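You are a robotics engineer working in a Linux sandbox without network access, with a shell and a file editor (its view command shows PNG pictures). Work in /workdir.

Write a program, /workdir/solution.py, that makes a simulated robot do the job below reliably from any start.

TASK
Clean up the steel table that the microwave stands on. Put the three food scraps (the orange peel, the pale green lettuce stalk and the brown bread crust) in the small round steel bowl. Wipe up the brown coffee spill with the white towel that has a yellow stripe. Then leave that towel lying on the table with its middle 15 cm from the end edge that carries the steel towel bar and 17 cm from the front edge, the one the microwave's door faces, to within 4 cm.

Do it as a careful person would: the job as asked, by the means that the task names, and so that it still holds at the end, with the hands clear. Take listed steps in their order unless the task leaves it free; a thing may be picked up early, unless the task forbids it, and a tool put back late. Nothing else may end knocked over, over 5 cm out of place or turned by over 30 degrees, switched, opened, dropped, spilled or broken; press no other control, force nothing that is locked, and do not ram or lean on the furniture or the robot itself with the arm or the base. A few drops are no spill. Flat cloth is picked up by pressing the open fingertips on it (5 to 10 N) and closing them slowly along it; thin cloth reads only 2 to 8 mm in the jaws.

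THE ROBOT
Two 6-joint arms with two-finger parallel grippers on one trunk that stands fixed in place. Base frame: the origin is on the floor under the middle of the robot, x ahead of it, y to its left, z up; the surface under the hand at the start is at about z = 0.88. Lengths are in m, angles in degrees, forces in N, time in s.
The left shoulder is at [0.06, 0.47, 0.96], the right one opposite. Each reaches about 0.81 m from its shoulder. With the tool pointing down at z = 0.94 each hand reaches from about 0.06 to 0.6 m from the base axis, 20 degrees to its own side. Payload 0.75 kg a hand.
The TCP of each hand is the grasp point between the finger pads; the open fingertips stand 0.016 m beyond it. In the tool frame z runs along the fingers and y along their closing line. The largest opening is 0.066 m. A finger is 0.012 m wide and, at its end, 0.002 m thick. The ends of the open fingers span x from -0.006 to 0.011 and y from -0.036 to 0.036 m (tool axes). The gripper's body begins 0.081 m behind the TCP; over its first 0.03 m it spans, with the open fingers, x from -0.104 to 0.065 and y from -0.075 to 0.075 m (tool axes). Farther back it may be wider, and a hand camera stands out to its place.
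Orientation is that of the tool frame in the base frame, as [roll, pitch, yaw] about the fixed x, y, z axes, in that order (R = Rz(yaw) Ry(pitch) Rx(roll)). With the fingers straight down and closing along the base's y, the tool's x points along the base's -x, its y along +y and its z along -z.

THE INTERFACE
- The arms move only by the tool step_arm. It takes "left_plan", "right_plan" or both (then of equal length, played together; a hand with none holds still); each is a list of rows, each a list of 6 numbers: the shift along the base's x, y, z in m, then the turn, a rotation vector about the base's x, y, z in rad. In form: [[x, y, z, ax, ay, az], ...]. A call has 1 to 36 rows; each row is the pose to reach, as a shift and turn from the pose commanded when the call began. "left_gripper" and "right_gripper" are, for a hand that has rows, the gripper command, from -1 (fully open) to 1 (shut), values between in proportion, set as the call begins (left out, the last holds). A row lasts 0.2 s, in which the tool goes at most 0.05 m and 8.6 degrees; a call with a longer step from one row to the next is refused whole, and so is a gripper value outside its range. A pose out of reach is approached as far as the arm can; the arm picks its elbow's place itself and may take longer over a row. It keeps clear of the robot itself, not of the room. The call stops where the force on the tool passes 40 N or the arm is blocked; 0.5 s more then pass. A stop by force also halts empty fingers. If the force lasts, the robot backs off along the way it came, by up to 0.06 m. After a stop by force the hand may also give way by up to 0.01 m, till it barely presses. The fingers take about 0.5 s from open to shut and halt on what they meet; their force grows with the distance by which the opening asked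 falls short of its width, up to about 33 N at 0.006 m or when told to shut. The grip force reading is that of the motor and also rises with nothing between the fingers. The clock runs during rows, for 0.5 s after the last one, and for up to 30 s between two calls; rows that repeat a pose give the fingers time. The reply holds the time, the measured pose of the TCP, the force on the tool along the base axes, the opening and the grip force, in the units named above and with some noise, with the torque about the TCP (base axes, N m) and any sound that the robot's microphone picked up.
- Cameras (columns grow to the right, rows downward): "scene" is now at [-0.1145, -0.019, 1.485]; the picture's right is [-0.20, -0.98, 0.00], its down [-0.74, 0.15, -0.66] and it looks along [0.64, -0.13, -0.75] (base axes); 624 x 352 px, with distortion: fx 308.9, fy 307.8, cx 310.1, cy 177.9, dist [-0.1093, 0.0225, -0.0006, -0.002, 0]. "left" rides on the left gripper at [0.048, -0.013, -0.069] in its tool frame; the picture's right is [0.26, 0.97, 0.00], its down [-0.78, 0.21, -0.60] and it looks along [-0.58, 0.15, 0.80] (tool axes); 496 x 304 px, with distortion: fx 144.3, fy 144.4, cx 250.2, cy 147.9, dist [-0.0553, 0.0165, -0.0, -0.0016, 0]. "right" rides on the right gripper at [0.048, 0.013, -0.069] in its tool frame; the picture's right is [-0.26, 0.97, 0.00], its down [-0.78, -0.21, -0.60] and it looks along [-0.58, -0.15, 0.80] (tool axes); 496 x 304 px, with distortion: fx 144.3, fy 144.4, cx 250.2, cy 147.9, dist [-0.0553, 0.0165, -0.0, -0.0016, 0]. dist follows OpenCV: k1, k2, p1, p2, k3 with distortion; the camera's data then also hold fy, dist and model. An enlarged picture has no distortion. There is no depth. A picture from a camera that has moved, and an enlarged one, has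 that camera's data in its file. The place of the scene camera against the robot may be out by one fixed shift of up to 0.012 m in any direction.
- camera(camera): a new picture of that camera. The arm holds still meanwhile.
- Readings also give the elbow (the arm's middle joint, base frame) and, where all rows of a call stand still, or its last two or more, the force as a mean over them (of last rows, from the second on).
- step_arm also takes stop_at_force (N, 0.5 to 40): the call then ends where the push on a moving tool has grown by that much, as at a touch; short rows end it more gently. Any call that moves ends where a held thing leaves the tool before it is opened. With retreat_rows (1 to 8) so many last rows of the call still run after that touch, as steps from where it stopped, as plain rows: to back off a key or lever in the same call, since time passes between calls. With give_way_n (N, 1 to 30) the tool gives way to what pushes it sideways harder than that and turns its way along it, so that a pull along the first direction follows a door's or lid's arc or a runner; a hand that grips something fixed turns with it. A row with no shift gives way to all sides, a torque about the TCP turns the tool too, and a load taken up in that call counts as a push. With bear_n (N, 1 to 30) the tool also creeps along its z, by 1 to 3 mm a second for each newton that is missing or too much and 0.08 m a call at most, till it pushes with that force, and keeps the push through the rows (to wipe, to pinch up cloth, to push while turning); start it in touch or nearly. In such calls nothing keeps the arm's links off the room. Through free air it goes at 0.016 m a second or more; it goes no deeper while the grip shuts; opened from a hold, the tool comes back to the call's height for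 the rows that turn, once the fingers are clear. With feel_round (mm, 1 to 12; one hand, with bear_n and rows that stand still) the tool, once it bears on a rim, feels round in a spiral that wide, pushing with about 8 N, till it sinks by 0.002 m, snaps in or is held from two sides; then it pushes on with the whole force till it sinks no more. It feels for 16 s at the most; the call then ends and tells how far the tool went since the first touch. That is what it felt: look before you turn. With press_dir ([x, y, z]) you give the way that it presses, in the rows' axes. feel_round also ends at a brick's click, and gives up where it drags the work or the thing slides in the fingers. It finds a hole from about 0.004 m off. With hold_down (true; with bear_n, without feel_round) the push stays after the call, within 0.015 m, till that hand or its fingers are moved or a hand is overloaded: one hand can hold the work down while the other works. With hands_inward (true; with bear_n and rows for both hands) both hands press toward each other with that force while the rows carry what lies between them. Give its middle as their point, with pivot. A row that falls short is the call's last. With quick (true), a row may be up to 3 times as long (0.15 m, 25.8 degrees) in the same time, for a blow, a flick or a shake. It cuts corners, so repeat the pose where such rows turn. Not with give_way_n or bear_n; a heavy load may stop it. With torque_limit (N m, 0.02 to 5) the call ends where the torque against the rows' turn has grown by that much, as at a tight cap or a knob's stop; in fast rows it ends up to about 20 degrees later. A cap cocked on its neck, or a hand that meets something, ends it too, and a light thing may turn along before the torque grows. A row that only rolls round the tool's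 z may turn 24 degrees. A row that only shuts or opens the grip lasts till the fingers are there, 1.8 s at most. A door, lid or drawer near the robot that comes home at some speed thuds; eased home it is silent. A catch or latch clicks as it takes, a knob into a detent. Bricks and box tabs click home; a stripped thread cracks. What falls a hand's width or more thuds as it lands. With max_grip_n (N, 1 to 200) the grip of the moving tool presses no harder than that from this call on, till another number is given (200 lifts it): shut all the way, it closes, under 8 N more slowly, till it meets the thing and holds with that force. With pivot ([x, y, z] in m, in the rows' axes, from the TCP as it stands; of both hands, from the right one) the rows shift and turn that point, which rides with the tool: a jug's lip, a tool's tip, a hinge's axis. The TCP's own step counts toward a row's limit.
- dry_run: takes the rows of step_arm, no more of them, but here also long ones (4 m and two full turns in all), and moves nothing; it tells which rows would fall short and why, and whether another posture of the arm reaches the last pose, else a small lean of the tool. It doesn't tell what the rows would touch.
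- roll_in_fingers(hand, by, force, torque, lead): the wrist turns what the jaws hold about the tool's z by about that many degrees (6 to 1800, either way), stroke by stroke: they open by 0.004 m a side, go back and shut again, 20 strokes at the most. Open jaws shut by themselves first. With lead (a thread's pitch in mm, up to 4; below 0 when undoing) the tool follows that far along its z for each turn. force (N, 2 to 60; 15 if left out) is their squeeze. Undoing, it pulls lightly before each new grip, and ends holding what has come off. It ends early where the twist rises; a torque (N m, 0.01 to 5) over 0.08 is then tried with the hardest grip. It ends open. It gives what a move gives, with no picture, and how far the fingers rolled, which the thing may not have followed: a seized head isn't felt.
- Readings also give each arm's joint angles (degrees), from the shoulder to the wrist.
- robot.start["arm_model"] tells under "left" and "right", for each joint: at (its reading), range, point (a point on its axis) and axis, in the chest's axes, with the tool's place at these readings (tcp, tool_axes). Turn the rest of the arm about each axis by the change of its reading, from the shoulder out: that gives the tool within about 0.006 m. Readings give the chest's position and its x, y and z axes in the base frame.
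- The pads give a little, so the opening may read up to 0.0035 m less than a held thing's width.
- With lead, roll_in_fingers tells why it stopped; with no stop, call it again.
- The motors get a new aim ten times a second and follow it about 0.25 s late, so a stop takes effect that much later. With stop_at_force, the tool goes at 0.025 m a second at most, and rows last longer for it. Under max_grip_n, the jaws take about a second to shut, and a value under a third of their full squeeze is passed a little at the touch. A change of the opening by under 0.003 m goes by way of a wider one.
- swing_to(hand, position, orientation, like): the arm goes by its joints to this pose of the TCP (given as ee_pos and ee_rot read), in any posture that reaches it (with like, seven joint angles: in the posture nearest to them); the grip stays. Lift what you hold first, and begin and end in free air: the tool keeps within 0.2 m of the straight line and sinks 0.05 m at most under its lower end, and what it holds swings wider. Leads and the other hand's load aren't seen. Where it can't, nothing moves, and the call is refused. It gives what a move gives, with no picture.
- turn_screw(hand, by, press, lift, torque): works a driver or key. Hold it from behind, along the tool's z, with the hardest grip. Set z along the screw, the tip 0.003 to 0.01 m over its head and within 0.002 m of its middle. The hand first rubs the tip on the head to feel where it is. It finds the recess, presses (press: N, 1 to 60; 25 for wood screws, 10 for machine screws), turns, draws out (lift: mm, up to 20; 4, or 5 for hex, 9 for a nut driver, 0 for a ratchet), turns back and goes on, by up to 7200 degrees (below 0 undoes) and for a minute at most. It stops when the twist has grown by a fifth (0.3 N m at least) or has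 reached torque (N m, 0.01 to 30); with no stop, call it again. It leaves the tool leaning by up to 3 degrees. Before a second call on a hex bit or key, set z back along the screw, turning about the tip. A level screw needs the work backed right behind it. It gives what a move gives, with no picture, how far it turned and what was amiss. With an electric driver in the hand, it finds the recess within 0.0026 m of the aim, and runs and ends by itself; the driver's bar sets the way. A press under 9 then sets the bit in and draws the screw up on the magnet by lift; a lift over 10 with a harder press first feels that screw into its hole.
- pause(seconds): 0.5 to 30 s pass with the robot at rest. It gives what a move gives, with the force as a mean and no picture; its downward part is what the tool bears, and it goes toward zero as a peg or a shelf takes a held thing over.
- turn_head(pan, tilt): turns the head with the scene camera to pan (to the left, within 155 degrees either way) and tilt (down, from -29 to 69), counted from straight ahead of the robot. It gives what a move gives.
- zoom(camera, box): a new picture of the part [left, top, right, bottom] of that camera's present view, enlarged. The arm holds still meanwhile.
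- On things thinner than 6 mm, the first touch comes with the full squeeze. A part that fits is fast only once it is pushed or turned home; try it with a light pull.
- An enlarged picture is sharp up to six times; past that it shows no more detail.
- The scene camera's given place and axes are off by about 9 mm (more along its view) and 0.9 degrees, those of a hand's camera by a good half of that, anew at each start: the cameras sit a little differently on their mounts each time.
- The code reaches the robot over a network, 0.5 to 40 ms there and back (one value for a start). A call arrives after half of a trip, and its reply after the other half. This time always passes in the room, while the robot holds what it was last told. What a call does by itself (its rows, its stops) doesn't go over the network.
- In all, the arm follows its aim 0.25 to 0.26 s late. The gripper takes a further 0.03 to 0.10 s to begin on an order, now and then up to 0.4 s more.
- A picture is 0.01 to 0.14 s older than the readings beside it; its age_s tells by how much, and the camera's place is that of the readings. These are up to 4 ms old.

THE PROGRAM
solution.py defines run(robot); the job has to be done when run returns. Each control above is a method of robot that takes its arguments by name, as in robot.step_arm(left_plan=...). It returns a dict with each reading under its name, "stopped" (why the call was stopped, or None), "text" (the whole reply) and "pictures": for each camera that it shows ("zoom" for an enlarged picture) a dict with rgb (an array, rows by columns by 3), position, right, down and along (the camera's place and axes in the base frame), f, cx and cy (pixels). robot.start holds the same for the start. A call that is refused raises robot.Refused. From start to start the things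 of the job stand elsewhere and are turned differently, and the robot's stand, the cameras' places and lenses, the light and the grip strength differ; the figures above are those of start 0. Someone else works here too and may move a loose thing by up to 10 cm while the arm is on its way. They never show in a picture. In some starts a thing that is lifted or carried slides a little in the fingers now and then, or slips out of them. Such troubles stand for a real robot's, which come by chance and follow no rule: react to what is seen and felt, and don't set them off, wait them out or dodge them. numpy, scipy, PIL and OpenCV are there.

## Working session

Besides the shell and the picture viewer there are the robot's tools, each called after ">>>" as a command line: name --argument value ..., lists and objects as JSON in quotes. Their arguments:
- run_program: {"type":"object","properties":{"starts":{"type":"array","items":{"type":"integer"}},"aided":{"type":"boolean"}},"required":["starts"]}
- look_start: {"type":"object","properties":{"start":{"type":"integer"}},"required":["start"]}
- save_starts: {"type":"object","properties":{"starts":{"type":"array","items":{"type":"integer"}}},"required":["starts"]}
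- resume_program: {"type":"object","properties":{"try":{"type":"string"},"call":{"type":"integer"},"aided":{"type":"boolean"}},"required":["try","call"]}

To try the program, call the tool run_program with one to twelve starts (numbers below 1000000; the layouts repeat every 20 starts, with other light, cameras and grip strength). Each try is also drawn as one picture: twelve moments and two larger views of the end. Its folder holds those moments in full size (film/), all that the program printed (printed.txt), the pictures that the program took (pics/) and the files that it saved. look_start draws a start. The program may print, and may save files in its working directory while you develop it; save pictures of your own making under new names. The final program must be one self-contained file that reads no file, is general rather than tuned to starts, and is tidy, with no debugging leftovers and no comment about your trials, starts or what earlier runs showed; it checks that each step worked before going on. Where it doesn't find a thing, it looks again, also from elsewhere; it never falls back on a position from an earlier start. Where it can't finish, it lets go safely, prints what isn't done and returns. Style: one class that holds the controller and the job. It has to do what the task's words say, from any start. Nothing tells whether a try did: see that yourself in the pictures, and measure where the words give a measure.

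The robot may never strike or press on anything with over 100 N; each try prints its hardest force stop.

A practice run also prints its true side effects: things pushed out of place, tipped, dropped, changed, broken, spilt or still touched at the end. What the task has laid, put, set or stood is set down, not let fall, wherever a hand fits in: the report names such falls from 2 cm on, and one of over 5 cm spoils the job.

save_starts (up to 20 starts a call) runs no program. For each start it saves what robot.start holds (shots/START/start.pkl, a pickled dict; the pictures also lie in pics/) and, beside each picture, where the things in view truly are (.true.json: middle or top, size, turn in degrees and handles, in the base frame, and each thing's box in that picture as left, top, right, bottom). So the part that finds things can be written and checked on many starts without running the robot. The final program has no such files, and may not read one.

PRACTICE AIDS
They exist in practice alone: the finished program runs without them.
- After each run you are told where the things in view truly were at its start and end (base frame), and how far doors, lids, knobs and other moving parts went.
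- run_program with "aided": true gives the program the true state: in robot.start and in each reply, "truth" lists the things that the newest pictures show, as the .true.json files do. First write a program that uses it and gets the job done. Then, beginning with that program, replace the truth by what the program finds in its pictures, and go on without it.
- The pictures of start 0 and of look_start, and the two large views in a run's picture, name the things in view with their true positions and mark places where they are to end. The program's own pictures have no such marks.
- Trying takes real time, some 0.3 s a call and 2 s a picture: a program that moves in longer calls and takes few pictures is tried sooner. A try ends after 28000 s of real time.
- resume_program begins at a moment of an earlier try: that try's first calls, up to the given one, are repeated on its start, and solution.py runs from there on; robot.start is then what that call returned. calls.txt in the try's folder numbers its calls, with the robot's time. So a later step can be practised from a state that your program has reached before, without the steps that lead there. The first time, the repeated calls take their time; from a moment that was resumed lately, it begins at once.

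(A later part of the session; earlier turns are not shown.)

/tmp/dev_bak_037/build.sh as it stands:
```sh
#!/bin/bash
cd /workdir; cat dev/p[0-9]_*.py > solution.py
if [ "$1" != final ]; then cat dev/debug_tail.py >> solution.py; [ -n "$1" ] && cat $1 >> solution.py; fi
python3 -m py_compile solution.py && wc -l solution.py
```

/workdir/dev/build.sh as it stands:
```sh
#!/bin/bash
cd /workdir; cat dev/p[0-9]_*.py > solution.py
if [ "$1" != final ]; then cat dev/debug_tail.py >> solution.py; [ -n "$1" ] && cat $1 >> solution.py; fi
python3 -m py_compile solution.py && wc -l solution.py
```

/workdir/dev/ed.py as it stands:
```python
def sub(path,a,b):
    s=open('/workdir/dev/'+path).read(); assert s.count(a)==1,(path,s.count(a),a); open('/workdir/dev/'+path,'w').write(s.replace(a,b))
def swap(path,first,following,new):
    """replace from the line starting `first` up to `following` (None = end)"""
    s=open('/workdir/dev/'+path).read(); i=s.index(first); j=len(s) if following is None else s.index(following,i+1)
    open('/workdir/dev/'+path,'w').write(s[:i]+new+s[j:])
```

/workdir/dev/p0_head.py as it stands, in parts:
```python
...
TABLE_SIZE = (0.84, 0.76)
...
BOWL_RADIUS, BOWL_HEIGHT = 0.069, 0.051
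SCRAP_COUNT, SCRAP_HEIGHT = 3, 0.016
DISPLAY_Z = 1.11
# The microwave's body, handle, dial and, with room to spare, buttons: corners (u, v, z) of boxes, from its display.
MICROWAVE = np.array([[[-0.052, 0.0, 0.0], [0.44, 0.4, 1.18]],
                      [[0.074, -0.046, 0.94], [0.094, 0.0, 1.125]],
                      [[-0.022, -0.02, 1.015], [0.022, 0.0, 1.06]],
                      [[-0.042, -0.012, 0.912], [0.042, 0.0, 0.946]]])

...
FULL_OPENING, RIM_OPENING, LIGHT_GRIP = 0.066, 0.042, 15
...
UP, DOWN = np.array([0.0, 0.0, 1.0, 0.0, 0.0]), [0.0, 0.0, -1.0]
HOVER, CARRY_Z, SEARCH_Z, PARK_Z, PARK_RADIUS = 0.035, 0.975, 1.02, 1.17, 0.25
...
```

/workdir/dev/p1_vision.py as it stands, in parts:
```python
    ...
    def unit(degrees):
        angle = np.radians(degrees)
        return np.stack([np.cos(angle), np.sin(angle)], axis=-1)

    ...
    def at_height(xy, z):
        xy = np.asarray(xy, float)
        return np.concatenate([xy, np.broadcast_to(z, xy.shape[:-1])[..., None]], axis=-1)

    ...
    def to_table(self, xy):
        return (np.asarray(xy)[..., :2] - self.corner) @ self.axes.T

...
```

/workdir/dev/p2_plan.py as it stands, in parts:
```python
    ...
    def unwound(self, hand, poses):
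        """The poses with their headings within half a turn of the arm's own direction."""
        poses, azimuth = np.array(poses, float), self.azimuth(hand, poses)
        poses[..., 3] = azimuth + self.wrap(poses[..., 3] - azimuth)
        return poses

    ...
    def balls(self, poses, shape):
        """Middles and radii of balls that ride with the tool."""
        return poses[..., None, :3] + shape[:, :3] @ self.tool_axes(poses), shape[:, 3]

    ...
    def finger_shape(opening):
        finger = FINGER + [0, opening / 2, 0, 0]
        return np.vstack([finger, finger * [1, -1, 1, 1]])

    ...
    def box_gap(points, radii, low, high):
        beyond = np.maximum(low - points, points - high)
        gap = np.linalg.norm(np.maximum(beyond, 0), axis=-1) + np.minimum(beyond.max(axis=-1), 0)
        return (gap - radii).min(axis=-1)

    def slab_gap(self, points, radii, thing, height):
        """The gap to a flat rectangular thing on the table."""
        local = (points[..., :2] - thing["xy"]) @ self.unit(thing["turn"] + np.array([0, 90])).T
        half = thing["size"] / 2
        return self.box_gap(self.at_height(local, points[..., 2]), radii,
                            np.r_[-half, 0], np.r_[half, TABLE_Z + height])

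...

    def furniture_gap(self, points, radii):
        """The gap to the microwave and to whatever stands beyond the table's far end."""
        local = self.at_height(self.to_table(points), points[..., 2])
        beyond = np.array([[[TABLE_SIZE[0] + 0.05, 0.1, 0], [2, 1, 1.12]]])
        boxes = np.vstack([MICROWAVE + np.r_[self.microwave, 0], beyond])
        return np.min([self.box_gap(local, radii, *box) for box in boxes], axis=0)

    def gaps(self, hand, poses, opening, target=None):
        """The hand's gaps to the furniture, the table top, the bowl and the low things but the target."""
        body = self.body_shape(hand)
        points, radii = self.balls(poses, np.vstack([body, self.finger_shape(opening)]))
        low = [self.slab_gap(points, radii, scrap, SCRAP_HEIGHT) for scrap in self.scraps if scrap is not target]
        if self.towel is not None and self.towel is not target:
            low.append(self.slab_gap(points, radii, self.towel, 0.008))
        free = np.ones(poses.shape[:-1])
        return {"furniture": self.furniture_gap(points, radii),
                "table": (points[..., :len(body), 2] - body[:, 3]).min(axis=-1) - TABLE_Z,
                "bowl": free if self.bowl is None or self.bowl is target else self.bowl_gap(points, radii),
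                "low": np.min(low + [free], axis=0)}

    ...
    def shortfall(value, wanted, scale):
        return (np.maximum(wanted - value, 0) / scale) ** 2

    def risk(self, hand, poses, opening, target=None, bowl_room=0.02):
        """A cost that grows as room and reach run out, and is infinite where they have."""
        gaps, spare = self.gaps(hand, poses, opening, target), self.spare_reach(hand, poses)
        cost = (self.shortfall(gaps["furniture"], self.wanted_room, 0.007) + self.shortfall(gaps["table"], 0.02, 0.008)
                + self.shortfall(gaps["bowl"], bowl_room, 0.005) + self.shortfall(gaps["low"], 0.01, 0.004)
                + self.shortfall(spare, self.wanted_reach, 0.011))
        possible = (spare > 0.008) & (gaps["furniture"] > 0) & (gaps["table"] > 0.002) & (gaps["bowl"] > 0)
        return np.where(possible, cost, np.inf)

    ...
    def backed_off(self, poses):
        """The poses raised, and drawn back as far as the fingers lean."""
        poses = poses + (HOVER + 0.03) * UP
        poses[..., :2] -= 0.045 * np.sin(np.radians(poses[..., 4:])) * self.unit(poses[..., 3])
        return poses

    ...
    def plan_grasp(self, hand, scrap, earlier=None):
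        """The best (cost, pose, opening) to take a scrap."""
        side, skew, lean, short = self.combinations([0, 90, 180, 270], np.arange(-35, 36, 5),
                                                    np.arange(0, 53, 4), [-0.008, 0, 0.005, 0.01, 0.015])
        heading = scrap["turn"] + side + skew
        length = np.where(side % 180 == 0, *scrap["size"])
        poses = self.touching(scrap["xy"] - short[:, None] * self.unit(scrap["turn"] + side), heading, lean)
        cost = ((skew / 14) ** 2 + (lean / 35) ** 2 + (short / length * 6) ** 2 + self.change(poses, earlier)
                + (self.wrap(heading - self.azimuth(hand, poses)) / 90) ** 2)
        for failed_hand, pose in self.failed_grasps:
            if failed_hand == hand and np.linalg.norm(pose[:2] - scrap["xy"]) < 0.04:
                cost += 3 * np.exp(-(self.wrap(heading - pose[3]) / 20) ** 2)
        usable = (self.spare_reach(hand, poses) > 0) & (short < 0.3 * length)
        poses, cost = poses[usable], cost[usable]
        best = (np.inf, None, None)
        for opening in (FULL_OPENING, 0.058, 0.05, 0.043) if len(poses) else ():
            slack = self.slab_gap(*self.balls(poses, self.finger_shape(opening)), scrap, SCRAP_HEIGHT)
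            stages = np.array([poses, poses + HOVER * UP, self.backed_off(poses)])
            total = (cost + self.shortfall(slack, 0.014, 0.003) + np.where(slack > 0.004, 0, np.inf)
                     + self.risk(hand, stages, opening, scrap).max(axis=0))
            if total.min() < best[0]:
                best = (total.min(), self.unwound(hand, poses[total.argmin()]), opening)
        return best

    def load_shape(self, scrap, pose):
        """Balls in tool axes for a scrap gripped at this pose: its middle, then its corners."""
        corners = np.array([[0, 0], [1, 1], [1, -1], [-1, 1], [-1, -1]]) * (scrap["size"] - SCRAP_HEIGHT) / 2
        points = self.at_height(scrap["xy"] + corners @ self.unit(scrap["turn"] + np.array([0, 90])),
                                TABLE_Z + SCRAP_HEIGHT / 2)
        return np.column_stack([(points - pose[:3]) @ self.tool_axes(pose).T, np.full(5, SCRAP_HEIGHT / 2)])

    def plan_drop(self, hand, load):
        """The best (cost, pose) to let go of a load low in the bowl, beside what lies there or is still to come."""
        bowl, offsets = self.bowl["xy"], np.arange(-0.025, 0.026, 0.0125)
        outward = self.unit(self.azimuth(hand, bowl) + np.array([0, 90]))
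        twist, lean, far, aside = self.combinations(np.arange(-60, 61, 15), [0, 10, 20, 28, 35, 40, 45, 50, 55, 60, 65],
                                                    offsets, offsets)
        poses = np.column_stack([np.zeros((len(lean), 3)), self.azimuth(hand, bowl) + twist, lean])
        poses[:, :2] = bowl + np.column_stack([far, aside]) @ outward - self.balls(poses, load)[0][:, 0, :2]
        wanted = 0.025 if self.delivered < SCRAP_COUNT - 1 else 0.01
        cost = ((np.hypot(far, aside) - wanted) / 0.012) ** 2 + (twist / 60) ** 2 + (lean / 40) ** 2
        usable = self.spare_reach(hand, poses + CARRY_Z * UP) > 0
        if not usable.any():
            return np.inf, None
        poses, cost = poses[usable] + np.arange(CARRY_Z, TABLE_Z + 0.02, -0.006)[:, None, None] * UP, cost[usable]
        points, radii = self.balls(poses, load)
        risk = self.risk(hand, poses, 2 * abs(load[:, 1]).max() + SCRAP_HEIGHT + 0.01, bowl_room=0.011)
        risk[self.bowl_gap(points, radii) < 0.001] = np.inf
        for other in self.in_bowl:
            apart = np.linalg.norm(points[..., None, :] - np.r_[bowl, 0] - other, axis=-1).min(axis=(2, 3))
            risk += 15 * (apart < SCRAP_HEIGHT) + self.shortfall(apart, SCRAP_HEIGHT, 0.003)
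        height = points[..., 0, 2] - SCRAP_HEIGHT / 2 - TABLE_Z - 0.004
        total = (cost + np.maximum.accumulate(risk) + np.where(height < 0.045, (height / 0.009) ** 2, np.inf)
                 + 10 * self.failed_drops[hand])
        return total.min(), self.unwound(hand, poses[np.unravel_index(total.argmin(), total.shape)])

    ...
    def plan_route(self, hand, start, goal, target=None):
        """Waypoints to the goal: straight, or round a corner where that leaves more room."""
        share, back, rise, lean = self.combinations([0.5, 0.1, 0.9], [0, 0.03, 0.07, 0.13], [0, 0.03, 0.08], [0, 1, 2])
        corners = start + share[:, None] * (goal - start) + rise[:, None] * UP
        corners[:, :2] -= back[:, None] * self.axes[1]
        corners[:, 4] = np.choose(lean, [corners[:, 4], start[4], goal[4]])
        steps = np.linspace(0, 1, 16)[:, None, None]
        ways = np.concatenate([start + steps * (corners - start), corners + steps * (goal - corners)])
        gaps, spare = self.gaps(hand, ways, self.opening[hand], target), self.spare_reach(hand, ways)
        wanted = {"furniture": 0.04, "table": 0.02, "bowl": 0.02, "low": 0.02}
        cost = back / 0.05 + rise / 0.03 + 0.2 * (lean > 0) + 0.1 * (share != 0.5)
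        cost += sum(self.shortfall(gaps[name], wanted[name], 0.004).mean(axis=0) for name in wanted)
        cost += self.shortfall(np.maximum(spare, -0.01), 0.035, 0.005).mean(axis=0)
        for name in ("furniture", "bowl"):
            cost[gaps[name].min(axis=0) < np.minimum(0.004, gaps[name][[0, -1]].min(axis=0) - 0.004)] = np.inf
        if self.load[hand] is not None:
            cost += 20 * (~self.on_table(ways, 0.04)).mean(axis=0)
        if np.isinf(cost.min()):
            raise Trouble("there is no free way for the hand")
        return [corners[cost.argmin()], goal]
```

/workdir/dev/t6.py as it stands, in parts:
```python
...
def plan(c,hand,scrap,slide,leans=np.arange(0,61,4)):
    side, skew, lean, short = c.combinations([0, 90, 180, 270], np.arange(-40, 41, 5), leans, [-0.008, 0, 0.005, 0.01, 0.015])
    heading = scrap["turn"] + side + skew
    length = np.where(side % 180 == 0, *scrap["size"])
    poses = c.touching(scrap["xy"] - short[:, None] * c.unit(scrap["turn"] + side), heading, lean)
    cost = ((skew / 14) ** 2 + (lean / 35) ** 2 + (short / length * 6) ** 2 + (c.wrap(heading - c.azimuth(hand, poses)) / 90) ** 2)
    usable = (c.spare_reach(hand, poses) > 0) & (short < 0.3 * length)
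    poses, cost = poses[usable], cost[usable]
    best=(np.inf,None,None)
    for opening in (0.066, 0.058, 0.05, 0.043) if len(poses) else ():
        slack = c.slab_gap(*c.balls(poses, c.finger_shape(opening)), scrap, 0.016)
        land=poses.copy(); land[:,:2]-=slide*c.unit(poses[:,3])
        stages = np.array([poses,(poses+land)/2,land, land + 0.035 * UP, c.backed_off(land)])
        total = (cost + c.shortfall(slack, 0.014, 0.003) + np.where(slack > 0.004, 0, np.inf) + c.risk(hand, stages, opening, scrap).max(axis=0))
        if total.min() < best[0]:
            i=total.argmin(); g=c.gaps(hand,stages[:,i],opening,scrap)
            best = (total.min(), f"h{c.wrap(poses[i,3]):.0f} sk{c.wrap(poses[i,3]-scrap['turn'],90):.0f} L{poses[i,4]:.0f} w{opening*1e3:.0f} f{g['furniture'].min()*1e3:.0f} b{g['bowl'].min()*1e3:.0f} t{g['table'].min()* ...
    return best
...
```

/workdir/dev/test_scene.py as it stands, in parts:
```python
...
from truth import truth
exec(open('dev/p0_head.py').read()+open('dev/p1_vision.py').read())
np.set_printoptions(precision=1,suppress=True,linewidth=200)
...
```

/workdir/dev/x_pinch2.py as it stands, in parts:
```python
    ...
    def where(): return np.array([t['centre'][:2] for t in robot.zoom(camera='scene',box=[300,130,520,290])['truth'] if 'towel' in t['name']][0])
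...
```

```bash
cd /workdir; python3 - <<'EOF'
import sys
sys.path.insert(0,'dev')
from ed import sub
sub('p0_head.py','''# The microwave's body, handle, dial and, with room to spare, buttons: corners (u, v, z) of boxes, from its display.
MICROWAVE = np.array([[[-0.052, 0.0, 0.0], [0.44, 0.4, 1.18]],
                      [[0.074, -0.046, 0.94], [0.094, 0.0, 1.125]],
                      [[-0.022, -0.02, 1.015], [0.022, 0.0, 1.06]],
                      [[-0.042, -0.012, 0.912], [0.042, 0.0, 0.946]]])''','''# The microwave's body and handle, and its dial and buttons: corners (u, v, z) of boxes, from its display.
MICROWAVE = np.array([[[-0.052, 0.0, 0.0], [0.44, 0.4, 1.18]], [[0.074, -0.046, 0.94], [0.094, 0.0, 1.125]]])
CONTROLS = np.array([[[-0.022, -0.02, 1.015], [0.022, 0.0, 1.06]], [[-0.037, -0.005, 0.918], [0.037, 0.0, 0.94]]])''')
sub('p2_plan.py','''    def furniture_gap(self, points, radii):
        """The gap to the microwave and to whatever stands beyond the table's far end."""
        local = self.at_height(self.to_table(points), points[..., 2])
        beyond = np.array([[[TABLE_SIZE[0] + 0.05, 0.1, 0], [2, 1, 1.12]]])
        boxes = np.vstack([MICROWAVE + np.r_[self.microwave, 0], beyond])
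        return np.min([self.box_gap(local, radii, *box) for box in boxes], axis=0)

    def gaps(self, hand, poses, opening, target=None):
        """The hand's gaps to the furniture, the table top, the bowl and the low things but the target."""
''','''    def furniture_gap(self, points, radii, parts=MICROWAVE):
        """The gap to these parts of the microwave and to whatever stands beyond the table's far end."""
        local = self.at_height(self.to_table(points), points[..., 2])
        beyond = np.array([[[TABLE_SIZE[0] + 0.05, 0.1, 0], [2, 1, 1.12]]])
        boxes = np.vstack([parts + np.r_[self.microwave, 0], beyond])
        return np.min([self.box_gap(local, radii, *box) for box in boxes], axis=0)

    def gaps(self, hand, poses, opening, target=None):
        """The hand's gaps to the furniture, the controls, the table, the bowl and the low things but the target."""
''')
sub('p2_plan.py','''        return {"furniture": self.furniture_gap(points, radii),
''','''        return {"furniture": self.furniture_gap(points, radii), "controls": self.furniture_gap(points, radii, CONTROLS),
''')
sub('p2_plan.py','''                + self.shortfall(spare, self.wanted_reach, 0.011))
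        possible = (spare > 0.008) & (gaps["furniture"] > 0) & (gaps["table"] > 0.002) & (gaps["bowl"] > 0)
''','''                + self.shortfall(gaps["controls"], 0.032, 0.003) + self.shortfall(spare, self.wanted_reach, 0.011))
        possible = (spare > 0.008) & (gaps["table"] > 0.002) & (np.min(list(gaps.values())[:0] or [0]) >= 0)
''')
sub('p2_plan.py','''        possible = (spare > 0.008) & (gaps["table"] > 0.002) & (np.min(list(gaps.values())[:0] or [0]) >= 0)
''','''        possible = ((spare > 0.008) & (gaps["furniture"] > 0) & (gaps["controls"] > 0.008) & (gaps["table"] > 0.002)
                    & (gaps["bowl"] > 0))
''')
sub('p2_plan.py','''        wanted = {"furniture": 0.04, "table": 0.02, "bowl": 0.02, "low": 0.02}''','''        wanted = {"furniture": 0.04, "controls": 0.05, "table": 0.02, "bowl": 0.02, "low": 0.02}''')
sub('p2_plan.py','''        for name in ("furniture", "bowl"):''','''        for name in ("furniture", "controls", "bowl"):''')
sub('p2_plan.py','np.where(height < 0.045, (height / 0.009) ** 2, np.inf)','np.where(height < 0.052, (height / 0.009) ** 2, np.inf)')
EOF
grep -n 'furniture' dev/p[3-7]_*.py dev/p1*.py; dev/build.sh;  time python3 dev/t19.py > /tmp/new_plan.txt; awk '($5>2.0 || $0~/drop . ([1-9][0-9]) / || $0~/INF/)' /tmp/new_plan.txt
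```

```text
dev/p3_motion.py:96:                if "force" in stopped and min(gaps["furniture"] - 0.015, gaps["table"], gaps["bowl"]) > 0:
dev/p3_motion.py:98:            if gaps["furniture"] < self.wanted_room:
dev/p4_look.py:198:        bare &= self.on_table(places, 0.015) & (self.furniture_gap(points, 0) > 0.04)
1552 solution.py
 0 ora r cost   0.4 lean 20 w 0.066 slack 16 button 269 furn 264 bowl 195 spare 53 | drop l 15 lean 45 overrim -16 gap 0
 0 let r cost   1.2 lean 36 w 0.066 slack 21 button 96 furn 74 bowl 217 spare 51 | drop l 14 lean 45 overrim -16 gap 0
 0 bre r cost   1.2 lean 36 w 0.066 slack 13 button 124 furn 116 bowl 181 spare 51 | drop l 13 lean 45 overrim -15 gap 2
 3 bre r cost   5.2 lean 48 w 0.066 slack 12 button 32 furn 33 bowl 38 spare 48 | drop r 4 lean 35 overrim -32 gap 2
 5 ora r cost   0.4 lean 20 w 0.066 slack 16 button 278 furn 270 bowl 197 spare 55 | drop l 14 lean 45 overrim -16 gap 0
 5 let r cost   0.3 lean 16 w 0.066 slack 21 button 99 furn 53 bowl 214 spare 52 | drop l 17 lean 45 overrim -11 gap 3
 5 bre r cost  10.5 lean 52 w 0.066 slack 9 button 44 furn 34 bowl 111 spare 31 | drop l 16 lean 45 overrim -11 gap -1
 6 bre r cost   3.7 lean 48 w 0.066 slack 13 button 45 furn 22 bowl 55 spare 81 | drop l 1 lean 28 overrim -33 gap 13
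 8 let r cost   9.0 lean 36 w 0.043 slack 9 button 275 furn 263 bowl 118 spare 356 | drop r 2 lean 0 overrim -32 gap 16
10 ora r cost   0.4 lean 16 w 0.066 slack 15 button 208 furn 199 bowl 198 spare 61 | drop l 10 lean 45 overrim -22 gap 5
10 bre r cost   3.5 lean 44 w 0.066 slack 12 button 40 furn 24 bowl 248 spare 74 | drop l 9 lean 40 overrim -28 gap 1
11 bre l cost   9.3 lean 48 w 0.066 slack 10 button 37 furn 22 bowl 7 spare 268 | drop l 2 lean 28 overrim -31 gap 12
15 ora r cost   0.2 lean 12 w 0.066 slack 16 button 210 furn 202 bowl 60 spare 66 | drop l 13 lean 40 overrim -16 gap -1
15 let r cost   0.7 lean 28 w 0.066 slack 21 button 60 furn 54 bowl 74 spare 55 | drop l 12 lean 40 overrim -16 gap 1
15 bre r cost   1.5 lean 36 w 0.066 slack 13 button 96 furn 52 bowl 260 spare 51 | drop l 11 lean 40 overrim -15 gap 1
17 ora r cost   1.0 lean 32 w 0.066 slack 16 button 237 furn 233 bowl 144 spare 55 | drop l 15 lean 50 overrim -16 gap 1
17 let r cost   0.1 lean 12 w 0.066 slack 21 button 172 furn 161 bowl 172 spare 55 | drop l 19 lean 50 overrim -11 gap 1
17 bre r cost  35.9 lean 52 w 0.058 slack 4 button 19 furn 19 bowl 156 spare 39 | drop l 16 lean 60 overrim -13 gap -1
18 ora r cost   5.6 lean 0 w 0.066 slack 8 button 205 furn 195 bowl 165 spare 197 | drop l 3 lean 0 overrim -30 gap 8
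18 bre l cost  34.2 lean 48 w 0.066 slack 9 button 50 furn 3 bowl -0 spare 110 | drop l 2 lean 0 overrim -33 gap 9
real	0m55.516s
user	1m37.497s
sys	0m5.660s
```

```bash
cd /workdir; python3 - <<'EOF'
import sys
sys.path.insert(0,'dev')
from ed import sub
sub('p2_plan.py','''    def furniture_gap(self, points, radii, parts=MICROWAVE):
        """The gap to these parts of the microwave and to whatever stands beyond the table's far end."""
        local = self.at_height(self.to_table(points), points[..., 2])
        beyond = np.array([[[TABLE_SIZE[0] + 0.05, 0.1, 0], [2, 1, 1.12]]])
        boxes = np.vstack([parts + np.r_[self.microwave, 0], beyond])
        return np.min([self.box_gap(local, radii, *box) for box in boxes], axis=0)
''','''    def microwave_gap(self, points, radii, parts):
        local = self.at_height(self.to_table(points) - self.microwave, points[..., 2])
        return np.min([self.box_gap(local, radii, *box) for box in parts], axis=0)

    def furniture_gap(self, points, radii):
        """The gap to the microwave and to whatever stands beyond the table's far end."""
        local = self.at_height(self.to_table(points), points[..., 2])
        return np.minimum(self.microwave_gap(points, radii, MICROWAVE), self.box_gap(local, radii, *BEYOND))
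''')
sub('p2_plan.py','''"controls": self.furniture_gap(points, radii, CONTROLS),''','''"controls": self.microwave_gap(points, radii, CONTROLS),''')
sub('p0_head.py','''# The microwave's body and handle,''','''# The space past the table's far end, where other things stand: corners (u, v, z) of a box.
BEYOND = np.array([[TABLE_SIZE[0] + 0.05, 0.1, 0.0], [2.0, 1.0, 1.12]])
# The microwave's body and handle,''')
sub('p2_plan.py','''np.arange(-35, 36, 5),
                                                    np.arange(0, 53, 4)''','''np.arange(-40, 41, 5),
                                                    np.arange(0, 53, 4)''')
sub('p2_plan.py','''        poses, cost = poses[usable], cost[usable]
        best = (np.inf, None, None)
        for opening in (FULL_OPENING, 0.058, 0.05, 0.043) if len(poses) else ():
            slack = self.slab_gap(*self.balls(poses, self.finger_shape(opening)), scrap, SCRAP_HEIGHT)
            stages = np.array([poses, poses + HOVER * UP, self.backed_off(poses)])
            total = (cost + self.shortfall(slack, 0.014, 0.003) + np.where(slack > 0.004, 0, np.inf)
                     + self.risk(hand, stages, opening, scrap).max(axis=0))
            if total.min() < best[0]:
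                best = (total.min(), self.unwound(hand, poses[total.argmin()]), opening)
        return best
''','''        best = (np.inf, None, None)
        for aside, opening in itertools.product((0, 0.005, -0.005), (FULL_OPENING, 0.058, 0.05, 0.043)):
            tried = poses.copy()
            tried[:, :2] += aside * self.unit(heading + 90)
            slack = self.slab_gap(*self.balls(tried, self.finger_shape(opening)), scrap, SCRAP_HEIGHT)
            total = cost + abs(aside) / 0.005 + self.shortfall(slack, 0.014, 0.003)
            hopeful = usable & (slack > 0.004) & (total < best[0])
            if not hopeful.any():
                continue
            tried = tried[hopeful]
            stages = np.array([tried, tried + HOVER * UP, self.backed_off(tried)])
            total = total[hopeful] + self.risk(hand, stages, opening, scrap).max(axis=0)
            if total.min() < best[0]:
                best = (total.min(), self.unwound(hand, tried[total.argmin()]), opening)
        return best
''')
sub('p3_motion.py','''                if "force" in stopped and min(gaps["furniture"] - 0.015, gaps["table"], gaps["bowl"]) > 0:
''','''                room = min(gaps["furniture"] - 0.015, gaps["controls"] - 0.015, gaps["table"], gaps["bowl"])
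                if "force" in stopped and room > 0:
''')
EOF
dev/build.sh;  time python3 dev/t19.py > /tmp/new_plan.txt; awk '($5>2.0 || $0~/INF/)' /tmp/new_plan.txt
```

```text
1562 solution.py
 3 bre r cost   5.2 lean 48 w 0.066 slack 12 button 32 furn 33 bowl 38 spare 48 | drop r 4 lean 35 overrim -32 gap 2
 5 bre r cost  10.5 lean 52 w 0.066 slack 9 button 44 furn 34 bowl 111 spare 31 | drop l 16 lean 45 overrim -11 gap -1
 6 bre r cost   3.7 lean 48 w 0.066 slack 13 button 45 furn 22 bowl 55 spare 81 | drop l 1 lean 28 overrim -33 gap 13
 8 let r cost   9.0 lean 36 w 0.043 slack 9 button 275 furn 263 bowl 118 spare 356 | drop r 2 lean 0 overrim -32 gap 16
10 bre r cost   3.5 lean 44 w 0.066 slack 12 button 40 furn 24 bowl 248 spare 74 | drop l 9 lean 40 overrim -28 gap 1
11 bre l cost   9.3 lean 48 w 0.066 slack 10 button 37 furn 22 bowl 7 spare 268 | drop l 2 lean 28 overrim -31 gap 12
17 bre r cost  28.8 lean 52 w 0.066 slack 6 button 23 furn 24 bowl 144 spare 36 | drop l 17 lean 50 overrim -9 gap 2
18 ora r cost   5.6 lean 0 w 0.066 slack 8 button 205 furn 195 bowl 165 spare 197 | drop l 3 lean 0 overrim -30 gap 8
18 bre l cost  34.2 lean 48 w 0.066 slack 9 button 50 furn 3 bowl -0 spare 110 | drop l 2 lean 0 overrim -33 gap 9
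real	0m46.949s
user	1m23.808s
sys	0m4.973s
```

```bash
cd /workdir; python3 - <<'EOF'
import sys
sys.path.insert(0,'dev')
from ed import sub
sub('p2_plan.py','''            slack = self.slab_gap(*self.balls(tried, self.finger_shape(opening)), scrap, SCRAP_HEIGHT)
''','''            slack = self.slab_gap(*self.balls(tried, self.finger_shape(opening)), core, SCRAP_HEIGHT) - SCRAP_ROUNDING
''')
sub('p2_plan.py','''        best = (np.inf, None, None)
        for aside''','''        core, best = dict(scrap, size=scrap["size"] - 2 * SCRAP_ROUNDING), (np.inf, None, None)
        for aside''')
sub('p0_head.py','SCRAP_COUNT, SCRAP_HEIGHT = 3, 0.016','SCRAP_COUNT, SCRAP_HEIGHT, SCRAP_ROUNDING = 3, 0.016, 0.004')
sub('p2_plan.py','(gaps["controls"] > 0.008)','(gaps["controls"] > 0.01)')
EOF
dev/build.sh;  time python3 dev/t19.py > /tmp/new_plan.txt; awk '($5>2.0 || $0~/INF/)' /tmp/new_plan.txt; awk 'length>120' dev/p[0-9]_*.py
```

```text
1562 solution.py
 3 bre r cost   5.2 lean 48 w 0.066 slack 12 button 32 furn 33 bowl 38 spare 48 | drop r 4 lean 35 overrim -32 gap 2
 5 bre r cost  10.5 lean 52 w 0.066 slack 9 button 44 furn 34 bowl 111 spare 31 | drop l 16 lean 45 overrim -11 gap -1
 6 bre r cost   3.4 lean 48 w 0.066 slack 12 button 46 furn 25 bowl 52 spare 78 | drop l 1 lean 20 overrim -35 gap 10
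 8 let r cost   9.0 lean 36 w 0.043 slack 9 button 275 furn 263 bowl 118 spare 356 | drop r 2 lean 0 overrim -32 gap 16
10 bre r cost   3.3 lean 44 w 0.066 slack 12 button 40 furn 24 bowl 248 spare 74 | drop l 9 lean 40 overrim -28 gap 1
11 bre l cost   9.0 lean 48 w 0.066 slack 10 button 37 furn 22 bowl 7 spare 268 | drop l 2 lean 28 overrim -31 gap 12
17 bre r cost  27.5 lean 52 w 0.066 slack 6 button 24 furn 28 bowl 139 spare 33 | drop l 17 lean 45 overrim -18 gap 1
18 ora r cost   5.6 lean 0 w 0.066 slack 8 button 205 furn 195 bowl 165 spare 197 | drop l 3 lean 0 overrim -30 gap 8
18 bre l cost  34.2 lean 48 w 0.066 slack 9 button 50 furn 3 bowl -0 spare 110 | drop l 2 lean 0 overrim -33 gap 9
real	0m50.539s
user	1m30.278s
sys	0m5.467s
```

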